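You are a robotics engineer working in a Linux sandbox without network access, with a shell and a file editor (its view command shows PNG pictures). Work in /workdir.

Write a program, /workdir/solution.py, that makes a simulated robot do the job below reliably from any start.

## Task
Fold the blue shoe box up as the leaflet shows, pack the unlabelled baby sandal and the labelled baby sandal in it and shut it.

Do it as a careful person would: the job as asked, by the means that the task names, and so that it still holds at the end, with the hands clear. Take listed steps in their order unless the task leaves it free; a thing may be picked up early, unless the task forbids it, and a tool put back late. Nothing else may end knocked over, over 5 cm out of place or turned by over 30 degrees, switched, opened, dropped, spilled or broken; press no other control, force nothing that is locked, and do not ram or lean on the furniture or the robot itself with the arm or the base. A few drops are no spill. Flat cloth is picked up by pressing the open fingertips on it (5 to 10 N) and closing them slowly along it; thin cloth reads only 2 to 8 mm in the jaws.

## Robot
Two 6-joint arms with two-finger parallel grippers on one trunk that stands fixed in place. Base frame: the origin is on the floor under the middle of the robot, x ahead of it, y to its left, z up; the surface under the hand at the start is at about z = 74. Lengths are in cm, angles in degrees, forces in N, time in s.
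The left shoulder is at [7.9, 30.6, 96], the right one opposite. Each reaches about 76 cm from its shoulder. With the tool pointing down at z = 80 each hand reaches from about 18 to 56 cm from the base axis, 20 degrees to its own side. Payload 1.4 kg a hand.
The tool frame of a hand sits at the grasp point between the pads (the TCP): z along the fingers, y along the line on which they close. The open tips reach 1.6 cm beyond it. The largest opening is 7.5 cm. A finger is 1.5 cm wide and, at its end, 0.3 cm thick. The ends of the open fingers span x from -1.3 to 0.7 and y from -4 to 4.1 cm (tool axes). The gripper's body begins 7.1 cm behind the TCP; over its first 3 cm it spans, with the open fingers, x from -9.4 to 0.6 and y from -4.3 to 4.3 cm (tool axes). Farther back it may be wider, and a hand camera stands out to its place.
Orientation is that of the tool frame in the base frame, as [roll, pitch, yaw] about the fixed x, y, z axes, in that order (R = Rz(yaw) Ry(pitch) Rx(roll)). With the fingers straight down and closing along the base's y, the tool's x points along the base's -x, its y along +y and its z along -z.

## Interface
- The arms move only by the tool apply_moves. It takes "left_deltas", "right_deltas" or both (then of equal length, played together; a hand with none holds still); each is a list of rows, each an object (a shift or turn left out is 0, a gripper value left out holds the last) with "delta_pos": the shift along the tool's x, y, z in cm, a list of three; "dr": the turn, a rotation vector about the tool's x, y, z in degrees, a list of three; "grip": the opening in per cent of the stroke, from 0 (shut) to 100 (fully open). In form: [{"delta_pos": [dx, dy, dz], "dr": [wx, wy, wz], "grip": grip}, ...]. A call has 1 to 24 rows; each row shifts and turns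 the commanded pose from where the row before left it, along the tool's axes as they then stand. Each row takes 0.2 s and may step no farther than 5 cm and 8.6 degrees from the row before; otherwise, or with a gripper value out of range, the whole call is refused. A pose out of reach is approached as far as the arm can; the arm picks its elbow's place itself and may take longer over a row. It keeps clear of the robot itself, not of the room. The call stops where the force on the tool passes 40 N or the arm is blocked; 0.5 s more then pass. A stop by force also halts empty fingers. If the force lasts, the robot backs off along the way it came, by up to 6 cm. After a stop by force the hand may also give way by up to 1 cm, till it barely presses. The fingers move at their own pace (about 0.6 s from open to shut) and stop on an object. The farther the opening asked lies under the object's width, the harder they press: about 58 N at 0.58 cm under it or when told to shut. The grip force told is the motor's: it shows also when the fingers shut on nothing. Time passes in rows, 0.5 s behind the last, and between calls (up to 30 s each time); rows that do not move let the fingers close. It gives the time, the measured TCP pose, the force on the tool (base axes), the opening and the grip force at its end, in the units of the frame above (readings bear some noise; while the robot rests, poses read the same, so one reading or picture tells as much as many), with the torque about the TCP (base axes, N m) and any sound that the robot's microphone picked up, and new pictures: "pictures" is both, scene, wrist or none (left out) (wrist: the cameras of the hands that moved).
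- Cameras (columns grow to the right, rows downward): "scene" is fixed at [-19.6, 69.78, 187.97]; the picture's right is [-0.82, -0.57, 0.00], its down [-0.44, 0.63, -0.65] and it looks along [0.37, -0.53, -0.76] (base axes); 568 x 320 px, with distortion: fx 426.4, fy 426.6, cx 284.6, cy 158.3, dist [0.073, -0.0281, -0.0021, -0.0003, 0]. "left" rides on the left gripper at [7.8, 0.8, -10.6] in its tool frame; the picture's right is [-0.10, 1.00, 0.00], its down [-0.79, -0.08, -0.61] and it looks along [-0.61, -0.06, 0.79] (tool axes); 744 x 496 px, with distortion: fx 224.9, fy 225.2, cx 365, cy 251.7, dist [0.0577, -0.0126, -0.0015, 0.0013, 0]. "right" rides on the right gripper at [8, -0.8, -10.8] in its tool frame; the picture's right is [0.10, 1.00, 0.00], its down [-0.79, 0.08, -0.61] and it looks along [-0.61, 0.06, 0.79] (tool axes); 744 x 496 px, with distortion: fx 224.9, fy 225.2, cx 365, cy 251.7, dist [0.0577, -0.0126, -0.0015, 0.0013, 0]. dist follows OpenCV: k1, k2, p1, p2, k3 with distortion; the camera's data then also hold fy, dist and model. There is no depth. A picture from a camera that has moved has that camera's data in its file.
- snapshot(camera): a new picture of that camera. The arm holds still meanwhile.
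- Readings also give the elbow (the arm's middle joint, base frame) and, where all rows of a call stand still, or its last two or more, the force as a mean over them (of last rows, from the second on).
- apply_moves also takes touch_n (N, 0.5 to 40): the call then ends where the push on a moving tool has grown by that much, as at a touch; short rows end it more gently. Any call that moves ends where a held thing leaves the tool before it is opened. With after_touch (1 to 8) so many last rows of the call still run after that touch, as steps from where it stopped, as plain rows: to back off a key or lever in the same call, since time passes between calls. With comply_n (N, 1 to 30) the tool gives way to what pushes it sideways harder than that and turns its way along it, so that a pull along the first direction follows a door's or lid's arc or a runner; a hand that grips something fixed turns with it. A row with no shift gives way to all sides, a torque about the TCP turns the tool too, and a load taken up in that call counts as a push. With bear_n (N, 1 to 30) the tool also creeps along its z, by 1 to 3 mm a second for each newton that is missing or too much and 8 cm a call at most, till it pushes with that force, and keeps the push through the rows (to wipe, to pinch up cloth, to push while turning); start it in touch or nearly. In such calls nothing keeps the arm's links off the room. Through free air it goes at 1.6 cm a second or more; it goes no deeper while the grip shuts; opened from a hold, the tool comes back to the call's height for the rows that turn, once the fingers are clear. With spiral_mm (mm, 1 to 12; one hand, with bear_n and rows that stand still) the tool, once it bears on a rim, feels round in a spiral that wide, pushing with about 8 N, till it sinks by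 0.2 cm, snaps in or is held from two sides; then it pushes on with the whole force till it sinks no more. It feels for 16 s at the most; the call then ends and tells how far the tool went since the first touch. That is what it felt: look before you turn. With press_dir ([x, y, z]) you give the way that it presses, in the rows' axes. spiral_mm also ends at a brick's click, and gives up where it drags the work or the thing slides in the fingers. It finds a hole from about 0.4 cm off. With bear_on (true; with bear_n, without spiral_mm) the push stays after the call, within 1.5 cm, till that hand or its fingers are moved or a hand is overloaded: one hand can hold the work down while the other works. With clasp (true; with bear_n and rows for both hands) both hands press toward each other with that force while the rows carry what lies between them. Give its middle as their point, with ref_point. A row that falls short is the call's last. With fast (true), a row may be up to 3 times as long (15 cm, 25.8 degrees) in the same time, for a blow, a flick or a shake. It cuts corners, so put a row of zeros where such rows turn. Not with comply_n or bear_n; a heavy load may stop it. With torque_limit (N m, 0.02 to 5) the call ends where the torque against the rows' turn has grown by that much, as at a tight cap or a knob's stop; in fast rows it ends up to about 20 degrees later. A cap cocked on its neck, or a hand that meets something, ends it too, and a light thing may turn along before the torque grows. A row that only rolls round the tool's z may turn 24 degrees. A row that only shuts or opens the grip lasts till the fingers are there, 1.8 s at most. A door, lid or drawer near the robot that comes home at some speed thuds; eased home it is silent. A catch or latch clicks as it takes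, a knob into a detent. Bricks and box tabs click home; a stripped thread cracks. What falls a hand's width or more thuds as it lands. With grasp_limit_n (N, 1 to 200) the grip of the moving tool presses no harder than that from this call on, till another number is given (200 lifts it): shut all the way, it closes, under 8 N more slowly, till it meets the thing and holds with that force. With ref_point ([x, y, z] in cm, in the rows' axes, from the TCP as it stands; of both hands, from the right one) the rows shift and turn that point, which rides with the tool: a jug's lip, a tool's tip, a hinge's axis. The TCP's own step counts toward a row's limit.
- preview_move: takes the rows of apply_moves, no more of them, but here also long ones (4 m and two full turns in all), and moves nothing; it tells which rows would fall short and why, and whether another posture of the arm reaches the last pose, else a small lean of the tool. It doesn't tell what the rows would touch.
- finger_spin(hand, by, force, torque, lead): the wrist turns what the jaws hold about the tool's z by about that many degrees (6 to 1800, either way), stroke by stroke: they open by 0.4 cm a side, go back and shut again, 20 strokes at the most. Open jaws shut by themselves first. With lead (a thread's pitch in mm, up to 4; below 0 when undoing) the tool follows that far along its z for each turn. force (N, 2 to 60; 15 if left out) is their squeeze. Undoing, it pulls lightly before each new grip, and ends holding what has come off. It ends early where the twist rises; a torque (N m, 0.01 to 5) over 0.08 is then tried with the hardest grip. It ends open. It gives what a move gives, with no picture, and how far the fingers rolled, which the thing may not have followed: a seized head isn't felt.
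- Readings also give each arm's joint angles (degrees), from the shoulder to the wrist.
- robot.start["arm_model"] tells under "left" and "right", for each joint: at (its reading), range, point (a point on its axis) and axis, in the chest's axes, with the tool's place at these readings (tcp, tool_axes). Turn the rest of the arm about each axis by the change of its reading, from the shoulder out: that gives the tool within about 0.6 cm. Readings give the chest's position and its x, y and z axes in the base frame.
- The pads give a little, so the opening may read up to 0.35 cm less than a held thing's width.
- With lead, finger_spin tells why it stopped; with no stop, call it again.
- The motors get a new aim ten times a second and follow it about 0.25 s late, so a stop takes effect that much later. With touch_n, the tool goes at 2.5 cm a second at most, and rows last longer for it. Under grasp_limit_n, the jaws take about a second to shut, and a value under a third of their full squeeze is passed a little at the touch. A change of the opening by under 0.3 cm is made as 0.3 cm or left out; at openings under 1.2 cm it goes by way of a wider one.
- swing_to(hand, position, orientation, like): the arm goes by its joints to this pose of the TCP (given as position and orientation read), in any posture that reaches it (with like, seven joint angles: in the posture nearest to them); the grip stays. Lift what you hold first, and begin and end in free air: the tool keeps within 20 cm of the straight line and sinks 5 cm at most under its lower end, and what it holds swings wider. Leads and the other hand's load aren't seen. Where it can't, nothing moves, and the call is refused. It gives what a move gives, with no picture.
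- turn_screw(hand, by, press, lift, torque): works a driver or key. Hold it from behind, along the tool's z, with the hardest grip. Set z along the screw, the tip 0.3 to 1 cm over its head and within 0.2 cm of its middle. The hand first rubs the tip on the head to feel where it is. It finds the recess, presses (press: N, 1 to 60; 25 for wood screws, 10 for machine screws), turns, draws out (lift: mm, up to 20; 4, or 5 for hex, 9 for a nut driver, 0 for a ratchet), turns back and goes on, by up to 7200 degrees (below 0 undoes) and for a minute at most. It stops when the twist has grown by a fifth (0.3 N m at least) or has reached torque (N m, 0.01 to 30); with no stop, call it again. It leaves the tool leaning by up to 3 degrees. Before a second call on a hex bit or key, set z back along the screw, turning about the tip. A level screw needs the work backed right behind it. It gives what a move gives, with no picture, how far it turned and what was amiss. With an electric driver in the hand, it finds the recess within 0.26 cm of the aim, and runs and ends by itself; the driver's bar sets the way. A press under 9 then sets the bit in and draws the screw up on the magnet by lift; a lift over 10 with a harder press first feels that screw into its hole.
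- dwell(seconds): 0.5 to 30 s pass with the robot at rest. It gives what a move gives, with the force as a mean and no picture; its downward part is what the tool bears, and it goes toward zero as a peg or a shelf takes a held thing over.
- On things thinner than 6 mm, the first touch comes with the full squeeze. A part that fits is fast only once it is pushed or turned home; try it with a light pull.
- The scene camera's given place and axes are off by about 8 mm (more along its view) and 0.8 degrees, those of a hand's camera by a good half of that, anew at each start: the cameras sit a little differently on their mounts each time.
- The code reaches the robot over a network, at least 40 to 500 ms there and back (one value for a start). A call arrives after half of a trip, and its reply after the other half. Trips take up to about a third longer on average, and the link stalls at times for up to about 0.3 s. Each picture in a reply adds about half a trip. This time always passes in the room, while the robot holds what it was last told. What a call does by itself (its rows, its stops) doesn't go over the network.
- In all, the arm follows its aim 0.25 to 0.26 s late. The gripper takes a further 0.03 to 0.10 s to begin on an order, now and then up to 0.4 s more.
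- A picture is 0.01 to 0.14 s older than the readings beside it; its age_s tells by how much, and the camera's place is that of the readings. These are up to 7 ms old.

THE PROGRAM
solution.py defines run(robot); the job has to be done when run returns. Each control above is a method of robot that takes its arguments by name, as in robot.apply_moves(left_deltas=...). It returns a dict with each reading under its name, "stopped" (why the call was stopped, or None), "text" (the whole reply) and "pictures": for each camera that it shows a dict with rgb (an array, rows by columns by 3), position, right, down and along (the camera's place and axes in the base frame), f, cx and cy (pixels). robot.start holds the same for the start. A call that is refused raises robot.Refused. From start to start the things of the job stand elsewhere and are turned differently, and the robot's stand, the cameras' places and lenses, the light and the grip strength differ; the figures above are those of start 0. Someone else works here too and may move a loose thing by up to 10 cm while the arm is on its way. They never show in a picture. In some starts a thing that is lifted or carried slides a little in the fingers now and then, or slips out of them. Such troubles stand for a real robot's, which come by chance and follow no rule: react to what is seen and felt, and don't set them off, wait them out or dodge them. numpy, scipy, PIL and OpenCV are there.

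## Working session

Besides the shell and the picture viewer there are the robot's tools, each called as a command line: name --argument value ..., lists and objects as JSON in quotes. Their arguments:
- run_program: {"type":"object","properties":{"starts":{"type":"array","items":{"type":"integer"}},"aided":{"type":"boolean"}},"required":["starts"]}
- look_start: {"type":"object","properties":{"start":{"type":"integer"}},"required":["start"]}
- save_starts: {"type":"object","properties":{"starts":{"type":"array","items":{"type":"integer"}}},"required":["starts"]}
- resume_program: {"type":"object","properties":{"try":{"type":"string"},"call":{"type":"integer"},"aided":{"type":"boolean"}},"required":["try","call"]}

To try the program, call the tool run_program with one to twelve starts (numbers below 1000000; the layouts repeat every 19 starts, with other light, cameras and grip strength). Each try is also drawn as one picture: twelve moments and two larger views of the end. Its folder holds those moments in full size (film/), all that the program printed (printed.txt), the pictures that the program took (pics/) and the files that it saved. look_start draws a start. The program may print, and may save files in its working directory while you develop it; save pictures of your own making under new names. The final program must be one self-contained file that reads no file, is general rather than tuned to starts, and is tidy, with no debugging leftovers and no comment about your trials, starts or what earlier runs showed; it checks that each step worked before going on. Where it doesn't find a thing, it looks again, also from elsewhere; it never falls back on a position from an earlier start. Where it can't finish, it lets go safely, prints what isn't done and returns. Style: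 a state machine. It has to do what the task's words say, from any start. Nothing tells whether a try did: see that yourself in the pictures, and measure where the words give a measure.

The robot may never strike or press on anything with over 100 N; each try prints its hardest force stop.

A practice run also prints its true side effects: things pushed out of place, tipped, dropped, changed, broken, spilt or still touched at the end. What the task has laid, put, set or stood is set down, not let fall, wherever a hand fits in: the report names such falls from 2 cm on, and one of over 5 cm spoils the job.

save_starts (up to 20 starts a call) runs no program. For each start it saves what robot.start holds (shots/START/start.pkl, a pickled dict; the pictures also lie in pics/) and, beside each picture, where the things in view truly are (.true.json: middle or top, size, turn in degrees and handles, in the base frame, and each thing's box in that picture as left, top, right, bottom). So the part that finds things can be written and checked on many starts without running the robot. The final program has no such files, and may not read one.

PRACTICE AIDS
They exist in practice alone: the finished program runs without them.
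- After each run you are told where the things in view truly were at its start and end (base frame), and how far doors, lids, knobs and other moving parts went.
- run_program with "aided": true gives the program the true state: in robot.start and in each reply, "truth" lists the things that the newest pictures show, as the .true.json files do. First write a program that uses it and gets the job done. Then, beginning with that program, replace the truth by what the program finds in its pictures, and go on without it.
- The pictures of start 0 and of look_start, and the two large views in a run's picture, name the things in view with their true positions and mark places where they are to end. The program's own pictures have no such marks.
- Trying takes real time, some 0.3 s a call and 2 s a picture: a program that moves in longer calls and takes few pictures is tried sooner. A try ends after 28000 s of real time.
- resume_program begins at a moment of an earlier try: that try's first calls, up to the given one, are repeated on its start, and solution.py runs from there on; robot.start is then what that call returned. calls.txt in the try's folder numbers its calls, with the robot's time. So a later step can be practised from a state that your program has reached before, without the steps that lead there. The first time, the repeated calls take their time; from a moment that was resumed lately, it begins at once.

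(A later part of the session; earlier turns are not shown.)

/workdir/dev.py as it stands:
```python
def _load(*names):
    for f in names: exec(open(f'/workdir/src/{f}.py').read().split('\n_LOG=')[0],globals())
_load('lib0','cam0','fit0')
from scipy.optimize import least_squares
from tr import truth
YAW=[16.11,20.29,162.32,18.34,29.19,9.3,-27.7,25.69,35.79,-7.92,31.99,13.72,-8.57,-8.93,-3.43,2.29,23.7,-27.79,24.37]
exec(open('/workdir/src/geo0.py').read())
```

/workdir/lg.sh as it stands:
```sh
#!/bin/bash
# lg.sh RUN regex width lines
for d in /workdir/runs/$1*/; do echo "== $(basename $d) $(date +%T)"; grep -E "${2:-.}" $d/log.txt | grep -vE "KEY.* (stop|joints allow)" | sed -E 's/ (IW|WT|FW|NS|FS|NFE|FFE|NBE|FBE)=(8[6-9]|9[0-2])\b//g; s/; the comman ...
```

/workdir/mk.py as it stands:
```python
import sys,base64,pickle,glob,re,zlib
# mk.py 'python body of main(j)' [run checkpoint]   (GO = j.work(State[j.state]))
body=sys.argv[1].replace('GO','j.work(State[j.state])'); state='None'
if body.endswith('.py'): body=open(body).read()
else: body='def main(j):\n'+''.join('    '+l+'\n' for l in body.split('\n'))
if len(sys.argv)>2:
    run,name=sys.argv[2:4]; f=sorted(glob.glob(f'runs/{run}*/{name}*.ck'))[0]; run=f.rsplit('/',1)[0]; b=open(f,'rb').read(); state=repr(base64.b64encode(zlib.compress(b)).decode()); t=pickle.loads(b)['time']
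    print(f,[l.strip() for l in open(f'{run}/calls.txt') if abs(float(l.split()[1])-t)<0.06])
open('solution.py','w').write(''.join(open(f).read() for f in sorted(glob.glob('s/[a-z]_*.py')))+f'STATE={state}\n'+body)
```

```bash
cd /workdir && python3 mk.py 'j.limit=3; GO' && (timeout 500 python3 dry.py 2 | grep -vE "card|set down|joint [0-9]" | tail -8)
```

```text
The sandals are packed and the box is shut.
dry ok 318 calls 835 s
```

run_program --starts '[2,8,6]' --aided true

```text
start 2: the program ran to its end; ended at 923 s after 413 calls; force stops 0; side effects: bx box is still touched; picture: runs/077_start2/film.png
truly, at the start (base frame, cm): blue shoe box middle [51.6, -4.5, 74.1], turned 162.0 degrees; unlabelled baby sandal middle [55.6, 26.7, 76.6], turned 70.0 degrees; blue shoe box inside top [51.6, -4.7, 74.2], turned 162.0 degrees; labelled baby sandal middle [35.8, -53.9, 76.6], turned -31.0 degrees; folded child t-shirt middle [45.1, 55.8, 79.1], turned -90.0 degrees; folded child t-shirt middle [45.3, 56.5, 77.1], turned -89.0 degrees; folded child t-shirt middle [44.1, 55.9, 75.0], turned -91.0 degrees; blue shoe box lid flap middle [40.7, -38.7, 74.1], turned to 0.0 degrees (shut 90.0, open 0.0); blue shoe box right lid wing middle [33.7, -24.8, 74.1], turned to 0.0 degrees (shut 90.0, open 0.0); blue shoe box lid middle [44.2, -27.7, 74.1], turned to -0.0 degrees (shut 90.0, open 0.0); blue shoe box right front ear middle [43.8, 10.3, 74.1], turned to -0.0 degrees (shut 90.0, open 0.0); blue shoe box left lid wing middle [54.4, -31.4, 74.1], turned to -0.0 degrees (shut 90.0, open 0.0); top drawer cabinet drawer middle [-15.0, -70.1, 87.2], slid to 0.0 (shut 0.0, open 37.5)
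truly, at the end (base frame, cm): blue shoe box middle [36.5, 12.7, 74.1], turned -178.0 degrees; unlabelled baby sandal middle [62.9, 33.9, 76.6], turned 84.0 degrees; blue shoe box inside top [36.5, 12.5, 74.2], turned -178.0 degrees; labelled baby sandal middle [35.8, -53.9, 76.6], turned -31.0 degrees; blue shoe box right back ear middle [31.1, 3.5, 77.5], turned to 86.2 degrees (shut 90.0, open 0.0); blue shoe box inner wall middle [36.1, 22.8, 81.3], turned to 54.1 degrees (shut 90.0, open 0.0); blue shoe box back wall middle [37.0, 0.3, 74.1], turned to 0.1 degrees (shut 90.0, open 0.0); blue shoe box left back ear middle [42.6, 4.1, 77.5], turned to 88.2 degrees (shut 90.0, open 0.0); blue shoe box right side middle [27.8, 12.3, 77.5], turned to 88.8 degrees (shut 90.0, open 0.0); blue shoe box wall top middle [35.9, 25.8, 79.6], turned to 48.5 degrees (shut 90.0, open 0.0); blue shoe box left side middle [45.2, 13.1, 77.5], turned to 88.0 degrees (shut 90.0, open 0.0); blue shoe box front wall middle [36.0, 23.8, 76.7], turned to 51.3 degrees (shut 90.0, open 0.0); blue shoe box right front ear middle [30.4, 21.3, 77.5], turned to 87.4 degrees (shut 90.0, open 0.0); blue shoe box left front ear middle [41.9, 21.9, 77.5], turned to 86.0 degrees (shut 90.0, open 0.0); blue shoe box lid middle [37.5, -11.6, 74.1], turned to -0.1 degrees (shut 90.0, open 0.0); blue shoe box right lid wing middle [26.7, -12.5, 74.2], turned to 0.8 degrees (shut 90.0, open 0.0)
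truly, parts that move: blue shoe box lid flap turns from 90 (shut) to 0 (open) degrees: 0 at the start, 0 to 1.2 on the way, 0.1 at the end; blue shoe box right lid wing turns from 90 (shut) to 0 (open) degrees: 0 at the start, 0 to 5.7 on the way, 0.8 at the end; blue shoe box lid turns from 90 (shut) to 0 (open) degrees: -0 at the start, -0.4 to 6.6 on the way, -0.1 at the end; blue shoe box right front ear turns from 90 (shut) to 0 (open) degrees: -0 at the start, -46.2 to 146.9 on the way, 87.4 at the end; blue shoe box left lid wing turns from 90 (shut) to 0 (open) degrees: -0 at the start, -0 to 3 on the way, 1 at the end; top drawer cabinet drawer slides from 0 (shut) to 375 (open) mm: 0 at the start, 0 to 0 on the way, 0 at the end; blue shoe box inner wall turns from 90 (shut) to 0 (open) degrees: 0 at the start, 0 to 95 on the way, 54.1 at the end; blue shoe box wall top turns from 90 (shut) to 0 (open) degrees: -0 at the start, -0 to 82.8 on the way, 48.5 at the end
laying the blank out: the jaws missed a sandal
turning the ears in: the blank does not slide to where it can be folded
folding and locking the front wall: the tabs do not go home

start 8: the program ran to its end; ended at 951 s after 379 calls; force stops 0; side effects: none; picture: runs/077_start8/film.png
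truly, at the start (base frame, cm): blue shoe box middle [48.8, -15.1, 74.1], turned 36.0 degrees; unlabelled baby sandal middle [62.0, 20.9, 76.6], turned -118.0 degrees; blue shoe box inside top [48.7, -14.9, 74.2], turned 36.0 degrees; labelled baby sandal middle [53.5, -50.7, 76.6], turned -49.0 degrees; folded child t-shirt middle [50.1, 50.8, 79.1], turned -90.0 degrees; folded child t-shirt middle [50.3, 51.5, 77.1], turned -89.0 degrees; folded child t-shirt middle [49.1, 50.9, 75.0], turned -91.0 degrees; blue shoe box lid flap middle [27.8, 14.0, 74.1], turned to 0.0 degrees (shut 90.0, open 0.0); blue shoe box right lid wing middle [43.1, 11.4, 74.1], turned to 0.0 degrees (shut 90.0, open 0.0); blue shoe box left front ear middle [46.0, -31.5, 74.1], turned to -0.0 degrees (shut 90.0, open 0.0); top drawer cabinet drawer middle [-10.0, -75.1, 87.2], slid to 0.0 (shut 0.0, open 37.5); second drawer cabinet drawer middle [-10.0, -75.1, 77.9], slid to 0.0 (shut 0.0, open 37.5); blue shoe box left side middle [39.1, -22.1, 74.1], turned to -0.0 degrees (shut 90.0, open 0.0)
truly, at the end (base frame, cm): blue shoe box middle [38.8, -17.7, 74.1], turned -18.0 degrees; unlabelled baby sandal middle [39.7, -13.8, 76.9], turned -117.0 degrees; blue shoe box inside top [38.8, -17.5, 74.2], turned -18.0 degrees; labelled baby sandal middle [37.5, -20.8, 76.9], turned -106.0 degrees; blue shoe box wall top middle [36.0, -26.0, 80.8], turned to 83.6 degrees (shut 90.0, open 0.0); blue shoe box front wall middle [35.9, -26.3, 77.5], turned to 89.6 degrees (shut 90.0, open 0.0); blue shoe box inner wall middle [36.1, -25.7, 77.6], turned to 95.7 degrees (shut 90.0, open 0.0); blue shoe box lid flap middle [36.2, -25.4, 77.3], turned to 86.7 degrees (shut 90.0, open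 0.0); blue shoe box lid middle [39.0, -17.1, 80.5], turned to 93.3 degrees (shut 90.0, open 0.0); folded child t-shirt middle [50.1, 50.8, 79.1], turned -90.0 degrees; folded child t-shirt middle [50.3, 51.5, 77.1], turned -89.0 degrees; blue shoe box left lid wing middle [31.0, -14.8, 77.8], turned to 88.5 degrees (shut 90.0, open 0.0); blue shoe box left side middle [30.6, -14.9, 77.5], turned to 89.6 degrees (shut 90.0, open 0.0); folded child t-shirt middle [49.1, 50.9, 75.0], turned -91.0 degrees; blue shoe box right lid wing middle [46.7, -20.0, 77.8], turned to 88.5 degrees (shut 90.0, open 0.0); blue shoe box right side middle [47.0, -20.4, 77.5], turned to 89.6 degrees (shut 90.0, open 0.0)
truly, parts that move: blue shoe box lid flap turns from 90 (shut) to 0 (open) degrees: 0 at the start, -6.8 to 116.7 on the way, 86.7 at the end; blue shoe box right lid wing turns from 90 (shut) to 0 (open) degrees: 0 at the start, 0 to 145.8 on the way, 88.5 at the end; blue shoe box left front ear turns from 90 (shut) to 0 (open) degrees: -0 at the start, -15.2 to 145.7 on the way, 89.6 at the end; top drawer cabinet drawer slides from 0 (shut) to 375 (open) mm: 0 at the start, 0 to 0 on the way, 0 at the end; second drawer cabinet drawer slides from 0 (shut) to 375 (open) mm: 0 at the start, 0 to 0 on the way, 0 at the end; blue shoe box left side turns from 90 (shut) to 0 (open) degrees: -0 at the start, -5.1 to 143.7 on the way, 89.6 at the end; blue shoe box lid turns from 90 (shut) to 0 (open) degrees: -0 at the start, -2 to 93.4 on the way, 93.3 at the end; blue shoe box left back ear turns from 90 (shut) to 0 (open) degrees: 0 at the start, -15.1 to 147.5 on the way, 90.4 at the end
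packing the sandals: the box is not where it was
The sandals are packed and the box is shut.

start 6: the program ran to its end; ended at 1205 s after 468 calls; force stops 0; side effects: none; picture: runs/077_start6/film.png
truly, at the start (base frame, cm): blue shoe box middle [38.1, -13.6, 74.1], turned -28.0 degrees; unlabelled baby sandal middle [48.8, 32.5, 76.6], turned -41.0 degrees; blue shoe box inside top [38.2, -13.5, 74.2], turned -28.0 degrees; labelled baby sandal middle [43.8, -46.7, 76.6], turned -117.0 degrees; folded child t-shirt middle [40.1, 60.8, 79.1], turned -90.0 degrees; folded child t-shirt middle [40.3, 61.5, 77.1], turned -89.0 degrees; folded child t-shirt middle [39.1, 60.9, 75.0], turned -91.0 degrees; tape dispenser middle [-2.0, -73.0, 99.6], turned -160.0 degrees; blue shoe box inner wall middle [29.0, -30.9, 74.1], turned to -0.0 degrees (shut 90.0, open 0.0); blue shoe box left lid wing middle [40.0, 13.4, 74.1], turned to -0.0 degrees (shut 90.0, open 0.0); blue shoe box wall top middle [30.7, -27.8, 74.1], turned to -0.0 degrees (shut 90.0, open 0.0); blue shoe box front wall middle [32.4, -24.6, 74.1], turned to -0.0 degrees (shut 90.0, open 0.0); blue shoe box lid flap middle [54.8, 18.1, 74.1], turned to 0.0 degrees (shut 90.0, open 0.0); blue shoe box right front ear middle [43.2, -29.5, 74.1], turned to -0.0 degrees (shut 90.0, open 0.0); blue shoe box left front ear middle [22.1, -18.4, 74.1], turned to -0.0 degrees (shut 90.0, open 0.0); marker pen middle [-20.0, -65.0, 96.9], turned -70.0 degrees
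truly, at the end (base frame, cm): blue shoe box middle [42.9, -12.5, 74.1], turned -57.0 degrees; unlabelled baby sandal middle [46.3, -9.5, 76.9], turned -146.0 degrees; blue shoe box inside top [43.1, -12.5, 74.2], turned -57.0 degrees; labelled baby sandal middle [39.9, -14.1, 76.9], turned -145.0 degrees; blue shoe box wall top middle [35.6, -17.4, 80.8], turned to 85.8 degrees (shut 90.0, open 0.0); folded child t-shirt middle [40.1, 60.8, 79.1], turned -90.0 degrees; blue shoe box front wall middle [35.3, -17.5, 77.5], turned to 89.6 degrees (shut 90.0, open 0.0); folded child t-shirt middle [40.3, 61.5, 77.1], turned -89.0 degrees; blue shoe box inner wall middle [35.9, -17.2, 77.5], turned to 93.6 degrees (shut 90.0, open 0.0); folded child t-shirt middle [39.1, 60.9, 75.0], turned -91.0 degrees; blue shoe box right side middle [47.7, -19.8, 77.5], turned to 89.4 degrees (shut 90.0, open 0.0); blue shoe box left side middle [38.2, -5.3, 77.5], turned to 89.1 degrees (shut 90.0, open 0.0); blue shoe box right back ear middle [53.6, -12.4, 77.5], turned to 86.0 degrees (shut 90.0, open 0.0); blue shoe box right lid wing middle [58.5, -12.4, 87.4], turned to 86.2 degrees (shut 90.0, open 0.0); blue shoe box left lid wing middle [49.3, 1.7, 87.4], turned to 86.6 degrees (shut 90.0, open 0.0); blue shoe box lid flap middle [55.2, -4.5, 97.0], turned to 56.8 degrees (shut 90.0, open 0.0)
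truly, parts that move: blue shoe box inner wall turns from 90 (shut) to 0 (open) degrees: -0 at the start, -0 to 122.9 on the way, 93.6 at the end; blue shoe box left lid wing turns from 90 (shut) to 0 (open) degrees: -0 at the start, -0 to 145.8 on the way, 86.6 at the end; blue shoe box wall top turns from 90 (shut) to 0 (open) degrees: -0 at the start, -0 to 89.1 on the way, 85.8 at the end; blue shoe box front wall turns from 90 (shut) to 0 (open) degrees: -0 at the start, -1.3 to 92.1 on the way, 89.6 at the end; blue shoe box lid flap turns from 90 (shut) to 0 (open) degrees: 0 at the start, -6.9 to 119.2 on the way, 56.8 at the end; blue shoe box right front ear turns from 90 (shut) to 0 (open) degrees: -0 at the start, -27.7 to 139.3 on the way, 89.6 at the end; blue shoe box left front ear turns from 90 (shut) to 0 (open) degrees: -0 at the start, -9.2 to 146 on the way, 89.6 at the end; blue shoe box lid turns from 90 (shut) to 0 (open) degrees: -0 at the start, -2 to 87.7 on the way, 45.8 at the end
shutting the lid: the lid does not stay shut
shutting the lid: the lid does not stay shut
shutting the lid: the lid does not stay shut
```

```bash
cd /workdir && ./lg.sh 077_start2 '.' 175 150
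```

```text
== 077_start2 10:01:44
CHECKPOINT search1 0.0 
look 1 r 4.9 232/4 e0.6  1.19(52.0 -6.0 162.0) 1.13(52.0 -6.0 156.0) 1.09(46.0 -22.0 -18.0) | dA  box (51.1 -6.5 158.7) err (-0.5 -2.0 -3.3)
CHECKPOINT calibrate2 9.9 
calib 8 [1.4 1.  1.5 0.6 1.  1.8 1.6 0.9] 74.06 (52.6 5.1 18.5) err (1.0 0.6 0.5)
CHECKPOINT lay_out3 46.3 
## scouted [(array([36.3, 54.7, 74.1]), 118)] 50.6 l (54.1 40.1 21.3) lag (-0.1 -0.1 -0.2) w 7.5 (51.6 4.5 18.0 0.0) U(55.6 -26.7 2.6 20.0 0.0) L(35.8 53.9 2.6 -59.0 0.0)
## scouted [(array([ 56.3, -26.8,  74.1]), 22), (array([ 55.3, -26.4,  74.1]), 33)] 57.1 r (53.9 -40.2 21.8) lag (0.1 0.2 -0.7) w 7.5 (51.6 4.5 18.0 0.0) U(55.6 -26.7 2.6 20.0
## sandal [ 56.4 -26.8  74.1] 25 a82 59.2 r (56.1 -26.9 12.8) lag (0.2 0.0 -0.3) w 7.5 (51.6 4.5 18.0 0.0) U(55.6 -26.7 2.6 20.0 0.0) L(35.8 53.9 2.6 -59.0 0.0)
## around 62.2 r (56.6 -27.0 2.7) lag (-0.1 0.2 -0.8) w 7.5 (51.6 4.5 18.0 0.0) U(54.8 -34.8 4.5 55.0 20.0) L(35.8 53.9 2.6 -59.0 0.0)
## lifted 67.6 r (56.2 -27.0 4.5) lag (0.3 0.2 0.6) w 0.68 (51.6 4.5 18.0 0.0) U(55.3 -32.2 5.6 73.0 7.0) L(35.8 53.9 2.6 -59.0 0.0)
## TROUBLE LAY_OUT: the jaws missed a sandal 67.6 (51.6 4.5 18.0 0.0) 
   at require:23 < lift:1490 < lay_aside:1537 < lay_out:1603 < work:1833
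CHECKPOINT lay_out4 76.7 lost
look 7 r 79.3 275/2 e0.5  1.32(52.0 4.0 18.0) 1.22(54.0 6.0 24.0) | dA  box (52.8 4.9 18.4) err (1.2 0.4 0.4)
## scouted [(array([36.3, 54.7, 74.1]), 119)] 86.6 l (54.0 40.0 21.7) lag (0 0.0 -0.7) w 7.5 (51.6 4.5 18.0 0.0) U(55.4 -32.5 2.6 70.0 0.0) L(35.8 53.9 2.6 -59.0 0.0)
## scouted [(array([ 56.2, -32.6,  74.1]), 72), (array([ 55.2, -34.1,  74.1]), 61)] 93.1 r (54.0 -40.3 21.6) lag (0.1 0.2 -0.5) w 7.48 (51.6 4.5 18.0 0.0) U(55.4 -32.5 2.6 70.
## sandal [ 55.1 -34.6  74.1] 62 a114 96.4 r (56.2 -32.7 12.8) lag (0.0 0.1 -0.3) w 7.48 (51.6 4.5 18.0 0.0) U(55.4 -32.5 2.6 70.0 0.0) L(35.8 53.9 2.6 -59.0 0.0)
## sandal [ 56.8 -33.4  74.1] 81 a94 97.9 r (55.0 -34.4 12.1) lag (0.1 -0.2 0.4) w 7.48 (51.6 4.5 18.0 0.0) U(55.4 -32.5 2.6 70.0 0.0) L(35.8 53.9 2.6 -59.0 0.0)
## sandal [ 55.7 -33.9  74.1] 64 a87 99.6 r (56.9 -33.5 12.6) lag (0 0.0 -0.1) w 7.48 (51.6 4.5 18.0 0.0) U(55.4 -32.5 2.6 70.0 0.0) L(35.8 53.9 2.6 -59.0 0.0)
## around 103.0 r (55.8 -33.9 2.3) lag (-0.1 0.0 -0.5) w 7.48 (51.6 4.5 18.0 0.0) U(55.4 -32.5 2.6 70.0 0.0) L(35.8 53.9 2.6 -59.0 0.0)
## lifted 107.5 r (55.2 -34.0 4.0) lag (0.4 -0.1 1.0) w 4.52 (51.6 4.5 18.0 0.0) U(54.8 -32.4 4.4 68.0 2.0) L(35.8 53.9 2.6 -59.0 0.0)
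## down 112.7 r (63.0 -34.0 2.5) lag (-1.5 0.5 -1.6) w 4.38 (51.6 4.5 18.0 0.0) U(63.2 -34.0 3.2 5.0 7.0) L(35.8 53.9 2.6 -59.0 0.0)
## scouted [(array([ 63.6, -33.8,  74.1]), 9), (array([ 63.1, -33.9,  74.1]), 8)] 120.7 r (54.1 -40.1 21.6) lag (-0.1 0.2 -0.6) w 7.48 (51.6 4.5 18.0 0.0) U(62.9 -33.9 2.6 6.0
look 17 r 127.6 153/0 e0.5   | dA  box (52.6 5.1 18.4) err (1.0 0.6 0.4)
look 18 r 154.5 37/138 e1.6 BAD  | dA  (44.2 -10.1 12.0 0.0)
look 19 r 156.3 274/0 e0.6  1.31(46.0 -10.0 12.0) 1.25(46.0 -10.0 18.0) | dA  box (45.5 -9.7 12.7) err (1.3 0.4 0.7)
look 20 r 178.4 224/3 e0.7   | dA  box (41.2 -12.0 5.9) err (1.0 0.4 0.9)
look 21 r 198.2 206/2 e0.6   | dA  box (40.2 -12.3 2.8) err (0.8 0.6 0.8)
look 22 r 217.7 217/2 e0.6   | dA  box (40.1 -12.5 1.9) err (1.0 0.5 0.9)
calib 16 [2.  0.8 1.4 1.4 1.  2.2 1.2 1.2 1.  1.9 1.9 0.8 1.3 1.6 1.6 1.7] 74.00 (40.2 -12.7 1.8) err (1.1 0.3 0.8)
CHECKPOINT far_side5 256.7 
look 23 l 261.5 122/2 e0.5   | dA  box (40.4 -12.4 2.0) err (1.3 0.6 1.0)
## held 18 265.2 l (11.9 7.0 -0.1) lag (-5.5 5.3 -8.6) w 0.0 (39.1 -13.0 1.0 0.0) 
look 24 r 268.8 112/2 e0.4   | dA  box (40.2 -12.5 2.0) err (1.1 0.5 1.0)
## pushed 0.69 275.0 r (-15.8 -3.6 -0.8) lag (6.3 2.6 -0.4) w 0.0 (39.2 -13.0 1.0 0.0) 
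## pried 277.0 r (-15.1 -3.9 3.9) lag (5.4 2.3 -0.3) w 0.0 (39.4 -13.1 2.0 9.0) BW=3 NS=7 FS=9
## pried 278.9 r (-12.5 -4.0 11.2) lag (4.6 1.9 -1.7) w 0.0 (40.2 -13.1 2.0 26.0) L=3 FWi=3 BW=8 NS=12 FS=26
CHECKPOINT ajar_far6 301.9 
look 25 l 305.5 162/1 e0.7   | dA  box (40.9 -13.0 2.0) err (1.4 0.1 0.0)
## held 19 309.2 l (-3.1 7.6 -0.1) lag (-5.0 7.0 -6.5) w 0.0 (39.5 -13.1 2.0 0.0) FS=8
look 26 r 312.8 162/10 e0.3  FS=6 | dA  box (40.4 -12.8 2.4) err (0.9 0.3 0.4)
## half 320.4 r (13.2 -4.6 3.2) lag (-5.3 0.1 -1.0) w 7.5 (39.2 -13.2 1.0 0.0) FS=40
## creased 334.1 r (4.3 -4.3 2.2) lag (-6.4 -1.0 -2.5) w 2.98 (39.2 -13.2 1.0 0.0) FBE=-27 FS=148 FFE=-28
look 27 r 338.1 230/32 e0.6  | dA FBE=11 FFE=11 box (40.3 -12.8 1.3) err (1.1 0.4 0.3)
CHECKPOINT near_side7 347.1 
look 28 r 350.6 246/16 e1.0   | dA  box (40.0 -12.9 1.2) err (0.8 0.3 0.2)
## pinched 354.5 r (9.0 -4.0 4.3) lag (-0.1 0 -0.3) w 0.16 (39.1 -13.1 1.0 0.0) FBE=-11 FFE=-11
look 29 l 361.1 123/5 e0.6   | dA  box (43.2 -12.6 0.6) err (1.2 0 0.6)
## held 21 364.8 l (-10.8 4.4 0.2) lag (-5.3 6.9 -6.4) w 0.0 (42.0 -12.6 0.0 0.0) FBE=-11 FFE=-11
## bent 378.6 r (2.9 -3.9 15.7) lag (-0.4 -0.1 0.7) w 0.16 (39.8 -12.6 0.0 42.0) NW=6 L=7 BW=15 FBE=-11 NS=42 FS=61 FFE=-11
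CHECKPOINT ajar_near8 397.0 
look 30 l 401.2 159/15 e0.6   | dA  box (40.5 -12.7 0.5) err (1.2 0 0.5)
## held 17 405.0 l (1.5 6.9 0.2) lag (-5.3 6.1 -7.0) w 0.0 (39.3 -12.7 0.0 0.0) FBE=-11 NS=9 FFE=-11
look 31 r 408.5 111/11 e0.4  NS=7 | dA  box (40.4 -12.1 0.5) err (1.1 0.6 0.5)
## half 416.3 r (-13.1 -4.1 3.0) lag (5.0 1.2 1.0) w 7.5 (39.9 -12.7 2.0 0.0) FBE=-11 NS=36 FFE=-11
!! STOP 420.4 stopped in row 13 (left hand): the held thing left the tool [] crease:1220<fold_side:1649<near_side:1657
## creased 433.3 r (-4.2 -4.2 1.8) lag (1.2 0 0) w 3.0 (42.4 -12.3 6.0 0.0) FBE=-11 NS=116 FFE=-11
look 32 r 436.8 202/3 e0.4  NS=68 | dA  box (43.5 -11.5 6.1) err (1.1 0.8 0.1)
## half 438.6 r (-15.1 -3.8 3.7) lag (-1.0 -0.2 0.1) w 2.98 (42.4 -12.3 6.0 0.0) FBE=-11 NS=68 FFE=-11
## creased 452.5 r (-2.8 -3.6 3.0) lag (-0.2 -0.6 -1.4) w 2.98 (42.4 -12.3 6.0 0.0) NFE=-46 NBE=-46 FBE=-11 NS=153 FFE=-11
look 33 r 456.3 180/46 e0.6  | dA NFE=23 NBE=23 box (43.2 -10.7 6.2) err (0.8 1.6 0.2)
CHECKPOINT ears9 465.8 
look 34 r 469.4 211/22 e0.6   | dA NFE=15 NBE=15 box (42.8 -11.8 5.9) err (0.4 0.5 -0.1)
## pinched 473.1 r (9.8 -4.1 5.0) lag (-1.0 0.1 -0.9) w 0.16 (42.9 -12.3 6.0 0.0) NFE=-23 NBE=-23 FBE=-11 FFE=-11
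look 35 r 481.0 239/39 e0.7   | dA NFE=15 NBE=15 box (41.5 -11.8 1.0) err (1.0 0.6 0)
look 36 r 486.7 229/20 e1.0   | dA NFE=15 NBE=15 box (41.4 -11.9 1.7) err (0.9 0.5 0.7)
## pinched 490.6 r (9.8 -3.8 4.9) lag (-1.0 -0.2 -0.9) w 0.16 (41.5 -12.4 1.0 0.0) NFE=-23 NBE=-23 FBE=-11 FFE=-11
look 37 r 498.5 237/42 e0.7   | dA NFE=15 NBE=15 box (41.6 -12.0 0.9) err (1.0 0.6 -0.1)
look 38 r 504.4 228/25 e0.6   | dA NFE=15 NBE=15 box (40.9 -12.3 0.8) err (0.3 0.3 -0.2)
## pinched 508.3 r (9.8 -3.8 4.9) lag (-0.9 -0.2 -0.9) w 0.16 (40.9 -12.6 1.0 0.0) NFE=-23 NBE=-23 FBE=-11 FFE=-11
look 39 r 516.2 239/38 e0.7   | dA NFE=15 NBE=15 box (41.8 -12.0 0.6) err (1.0 0.6 0.6)
look 40 r 521.9 233/26 e0.7   | dA NFE=15 NBE=15 box (41.0 -12.3 0.3) err (0.2 0.3 0.3)
## pinched 525.8 r (9.7 -3.9 4.6) lag (-0.9 -0.1 -0.5) w 0.16 (41.0 -12.5 0.0 0.0) NFE=-23 NBE=-23 FBE=-11 FFE=-11
look 41 r 533.7 237/39 e0.7   | dA NFE=15 NBE=15 box (41.5 -12.0 0.2) err (1.0 0.6 0.2)
look 42 r 539.5 229/18 e1.0   | dA NFE=15 NBE=15 box (41.2 -12.2 0.4) err (0.7 0.4 0.4)
## pinched 543.4 r (9.9 -3.8 4.8) lag (-1.0 -0.2 -0.8) w 0.16 (41.3 -12.6 0.0 0.0) NFE=-23 NBE=-23 FBE=-11 FFE=-11
look 43 r 551.3 238/42 e0.7   | dA NFE=15 NBE=15 box (41.9 -12.2 -0.3) err (1.0 0.6 0.7)
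look 44 r 557.0 255/27 e0.7   | dA NFE=15 NBE=15 box (41.1 -12.5 -0.5) err (0.2 0.3 0.5)
## pinched 560.7 r (9.8 -3.8 4.4) lag (-0.9 -0.2 -0.4) w 0.16 (41.1 -12.8 -1.0 0.0) NFE=-23 NBE=-23 FBE=-11 FFE=-11
look 45 r 568.6 240/40 e0.7   | dA NFE=15 NBE=15 box (41.5 -12.1 0.0) err (1.0 0.6 0.0)
## TROUBLE EARS: the blank does not slide to where it can be folded 570.7 (40.5 -12.7 0.0 0.0) NFE=-23 NBE=-23 FBE=-11 FFE=-11
   at place_blank:1144 < ears:1661 < work:1833
CHECKPOINT ears10 578.1 lost
look 46 r 580.8 319/13 e0.5  1.28(42.0 -12.0 0.0) 1.20(42.0 -12.0 6.0) | dA NFE=15 box (41.7 -12.3 0) err (1.2 0.4 0)
look 47 r 587.6 246/29 e0.7   | dA NFE=15 NBE=15 box (40.9 -12.4 -0.1) err (0.4 0.3 -0.1)
## pinched 591.5 r (8.9 -4.1 4.2) lag (0 0.1 -0.2) w 0.16 (39.9 -12.6 -1.0 0.0) NFE=-23 NBE=-23 FBE=-11 FFE=-11
look 48 r 599.5 246/51 e0.7   | dA NFE=15 NBE=15 box (40.2 -12.1 -0.2) err (1.0 0.6 0.8)
look 49 l 603.7 125/5 e0.6   | dA NFE=15 NBE=15 box (40.4 -12.3 -0.5) err (1.2 0.4 0.5)
## held 14 607.3 l (0.0 35.1 0.0) lag (-1.0 0.4 -2.5) w 0.0 (39.2 -12.7 -1.0 0.0) NFE=-23 NBE=-23 FBE=-11 FFE=-11
look 50 r 610.8 147/26 e0.6   | dA NFE=15 NBE=15 box (40.3 -12.5 0.2) err (1.1 0.2 1.2)
## pinched 614.3 r (-8.4 -12.2 4.4) lag (0.6 -0.1 0.0) w 0.16 (39.0 -12.7 -1.0 0.0) NFE=16 NBE=-23 FBE=-11 FFE=-11
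## bent 630.2 r (-7.2 -5.9 4.5) lag (0.5 0.2 -0.1) w 0.16 (39.0 -12.7 -1.0 0.0) NFE=147 NBE=-23 FBE=-11 FFE=-11
look 51 r 638.2 206/23 e1.0   | dA NBE=15 box (39.9 -12.9 -0.7) err (0.9 -0.2 0.3)
## pinched 641.7 r (7.8 -12.3 4.0) lag (0.0 0 0.4) w 0.16 (39.0 -12.7 -1.0 0.0) NBE=-23 FBE=-11 FFE=15
## bent 657.6 r (6.4 -5.3 4.1) lag (0.3 -0.3 0.3) w 0.16 (38.9 -12.7 -1.0 0.0) NBE=-23 FBE=-11 FFE=144
look 52 r 665.9 165/10 e0.7   | dA NBE=15 FFE=4 box (40.1 -12.5 -0.5) err (1.2 0.2 0.5)
## pinched 669.4 r (6.4 11.9 4.1) lag (0.7 0.5 0.1) w 0.22 (37.5 -13.1 -3.0 0.0) NBE=-23 FBE=16 FFE=85
## bent 685.4 r (5.6 5.0 4.3) lag (1.1 0.6 0.1) w 0.16 (37.4 -13.1 -3.0 3.0) NBE=-23 BW=3 FBE=149 FFE=85
look 53 r 693.9 166/3 e0.7   | dA NBE=15 FFE=4 box (38.3 -12.7 -3.1) err (0.9 0.4 -0.1)
## pinched 697.4 r (-7.9 12.7 4.7) lag (0.1 -0.4 -0.3) w 0.16 (36.8 -13.1 -4.0 0.0) NBE=14 FS=84 FFE=85
## bent 713.3 r (-6.8 5.2 4.5) lag (0.1 0.4 0) w 0.16 (36.8 -13.1 -4.0 1.0) NBE=146 FS=84 FFE=85
look 54 r 720.0 239/12 e0.6  NFE=85 FFE=84 | dA NBE=5 box (37.9 -12.7 -4.1) err (1.1 0.4 -0.1)
CHECKPOINT front11 726.5 
look 55 r 728.5 335/11 e0.8  WT=-3 IW=4 | dA NBE=5 box (37.9 -12.8 -3.7) err (1.1 0.3 0.3)
look 56 r 730.4 269/4 e0.6  FW=2 WT=-4 | dA WT=-4 NBE=5 box (37.8 -13.0 -3.8) err (1.0 0.1 0.2)
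look 57 r 732.7 326/3 e0.7   | dA WT=-4 NBE=5 box (37.8 -12.8 -3.7) err (1.0 0.3 0.3)
## pinched 736.4 r (-5.1 -8.9 4.6) lag (0.0 -0.2 -0.1) w 0.16 (36.9 -12.7 -5.0 0.0) NFE=85 FS=84 FFE=85
## bent 749.7 r (-5.3 -11.8 3.6) lag (0.2 0 -0.1) w 0.16 (36.5 -14.5 -3.0 37.0) NFE=84 BW=-4 FW=36 FS=84 FFE=85
look 58 r 756.2 265/4 e0.6  FW=19 | dA NBE=5 box (37.6 -12.7 -2.4) err (1.1 0 0.6)
CHECKPOINT ajar_front12 756.2 
look 59 l 762.2 211/38 e0.8   | dA NBE=5 box (37.6 -12.8 -2.1) err (1.1 -0.1 0.9)
## held 19 765.9 l (-0.7 4.9 0.1) lag (-5.6 6.8 -6.8) w 0.0 (36.5 -12.7 -3.0 0.0) NFE=83 FW=17 FS=84 FFE=85
look 60 r 767.5 234/2 e0.6  FW=20 WT=-3 | dA NBE=5 box (37.5 -12.6 -2.1) err (1.0 0.1 0.9)
## lifted 773.7 r (-4.3 -16.3 9.1) lag (0.1 0.1 0.3) w 0.0 (36.5 -12.7 -3.0 0.0) NFE=85 IW=7 WT=7 FW=48 FS=84 FFE=85
## roll 72 35 776.7 r (-4.2 -9.3 11.1) lag (0.1 0.2 0.4) w 5.98 (36.5 -12.7 -3.0 0.0) IW=6 WT=6 FS=84
## roll 87 55 779.5 r (-4.1 -5.3 10.1) lag (0.1 0.3 -0.2) w 7.48 (36.5 -12.7 -3.0 0.0) NFE=96 IW=14 WT=36 FS=84 FFE=93
## roll 87 92 782.5 r (-4.1 -4.0 7.2) lag (0 -0.3 -0.5) w 7.48 (36.5 -12.7 -3.0 0.0) NFE=94 IW=25 WT=60 FS=84 FFE=97
## roll 88 128 785.9 r (-4.1 -4.2 4.3) lag (0.1 -0.4 -0.4) w 5.0 (36.5 -12.7 -3.0 0.0) IW=58 WT=64
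CHECKPOINT rolled13 787.9 
## lock over 789.5 r (-4.6 -7.9 3.6) lag (-0.8 -0.4 0.3) w 3.0 (36.5 -12.7 -3.0 0.0) IW=80 WT=68
!! STOP 791.0 stopped in row 2 (left hand): the held thing left the tool [] lock_front:1322<front:1699
## lock on 795.6 r (-5.5 -8.5 2.2) lag (-3.7 -0.7 -3.2) w 1.64 (36.5 -12.8 -3.0 0.0) WT=80
## lock waited 801.1 r (-5.5 -8.5 2.2) lag (-3.7 -0.7 -3.2) w 1.64 (36.5 -12.7 -3.0 0.0) WT=81
## lock pinch 802.7 r (-5.5 -8.6 2.2) lag (-3.7 -0.7 -3.2) w 1.48 (36.5 -12.7 -3.0 0.0) WT=80
## lock open 804.3 r (-5.6 -8.7 2.3) lag (-3.7 -0.6 -3.2) w 1.98 (36.5 -12.7 -3.0 0.0) WT=82
## lock waited 809.8 r (-5.6 -8.6 2.3) lag (-3.7 -0.6 -3.2) w 1.98 (36.5 -12.7 -3.0 0.0) WT=83
## lock pinch 811.4 r (-5.5 -8.6 2.2) lag (-3.7 -0.7 -3.2) w 1.54 (36.5 -12.7 -3.0 0.0) WT=81
## lock open 813.0 r (-5.5 -8.7 2.3) lag (-3.7 -0.5 -3.2) w 2.04 (36.5 -12.7 -3.0 0.0) WT=80
## lock waited 818.5 r (-5.5 -8.7 2.3) lag (-3.7 -0.5 -3.2) w 2.04 (36.5 -12.7 -2.0 0.0) WT=81
## lock pinch 820.2 r (-5.5 -8.6 2.2) lag (-3.7 -0.6 -3.2) w 1.46 (36.5 -12.7 -2.0 0.0) WT=79
## lock open 821.8 r (-5.5 -8.7 2.3) lag (-3.7 -0.5 -3.2) w 1.96 (36.5 -12.7 -2.0 0.0) WT=79
## lock off 823.1 r (-5.5 -8.3 3.6) lag (0.1 0 0.3) w 2.96 (36.5 -12.7 -2.0 0.0) IW=82 WT=70
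## lock over 824.3 r (-5.4 -8.1 3.8) lag (0.0 -0.2 0.2) w 2.96 (36.5 -12.7 -2.0 0.0) IW=80 WT=70
## lock on 827.7 r (-6.1 -8.6 2.5) lag (-3.1 -0.6 -3.5) w 1.58 (36.5 -12.7 -2.0 0.0) WT=80
## lock waited 833.2 r (-6.1 -8.6 2.5) lag (-3.1 -0.6 -3.5) w 1.6 (36.5 -12.7 -2.0 0.0) WT=80
## lock pinch 834.8 r (-6.0 -8.7 2.6) lag (-3.2 -0.5 -3.5) w 1.44 (36.5 -12.7 -2.0 0.0) WT=79
## lock open 836.4 r (-6.1 -8.8 2.6) lag (-3.2 -0.4 -3.5) w 2.02 (36.5 -12.7 -2.0 0.0) WT=79
## lock waited 841.9 r (-6.1 -8.8 2.6) lag (-3.2 -0.4 -3.5) w 2.02 (36.5 -12.7 -2.0 0.0) WT=79
## lock pinch 843.5 r (-6.1 -8.7 2.6) lag (-3.2 -0.5 -3.5) w 1.36 (36.5 -12.7 -2.0 0.0) IW=94 WT=78
## lock open 845.1 r (-6.1 -8.8 2.5) lag (-3.1 -0.4 -3.5) w 1.96 (36.5 -12.7 -2.0 0.0) IW=94 WT=78
## lock waited 850.6 r (-6.1 -8.8 2.5) lag (-3.1 -0.4 -3.5) w 1.96 (36.5 -12.7 -2.0 0.0) IW=93 WT=78
## lock pinch 852.4 r (-6.1 -8.7 2.5) lag (-3.2 -0.5 -3.4) w 1.36 (36.5 -12.7 -2.0 0.0) IW=94 WT=78
## lock open 854.0 r (-6.1 -8.8 2.6) lag (-3.1 -0.4 -3.5) w 1.96 (36.5 -12.7 -2.0 0.0) WT=80
## lock off 855.3 r (-5.6 -8.3 3.7) lag (0.2 0 0.3) w 2.98 (36.5 -12.7 -2.0 0.0) IW=82 WT=71
## lock over 856.5 r (-5.6 -8.3 3.7) lag (0.2 0 0.3) w 2.98 (36.5 -12.7 -2.0 0.0) IW=82 WT=71
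## lock on 859.9 r (-6.1 -8.5 2.5) lag (-3.1 -0.7 -3.4) w 1.6 (36.5 -12.7 -2.0 0.0) WT=81
## lock waited 865.4 r (-6.1 -8.5 2.5) lag (-3.1 -0.7 -3.4) w 1.6 (36.5 -12.7 -2.0 0.0) WT=82
## lock pinch 866.8 r (-6.1 -8.6 2.6) lag (-3.1 -0.6 -3.5) w 1.44 (36.5 -12.7 -2.0 0.0) WT=79
## lock open 868.4 r (-6.1 -8.7 2.6) lag (-3.1 -0.5 -3.5) w 2.02 (36.5 -12.7 -2.0 0.0) WT=79
## lock waited 873.9 r (-6.1 -8.7 2.6) lag (-3.1 -0.6 -3.5) w 2.04 (36.5 -12.7 -2.0 0.0) WT=80
```

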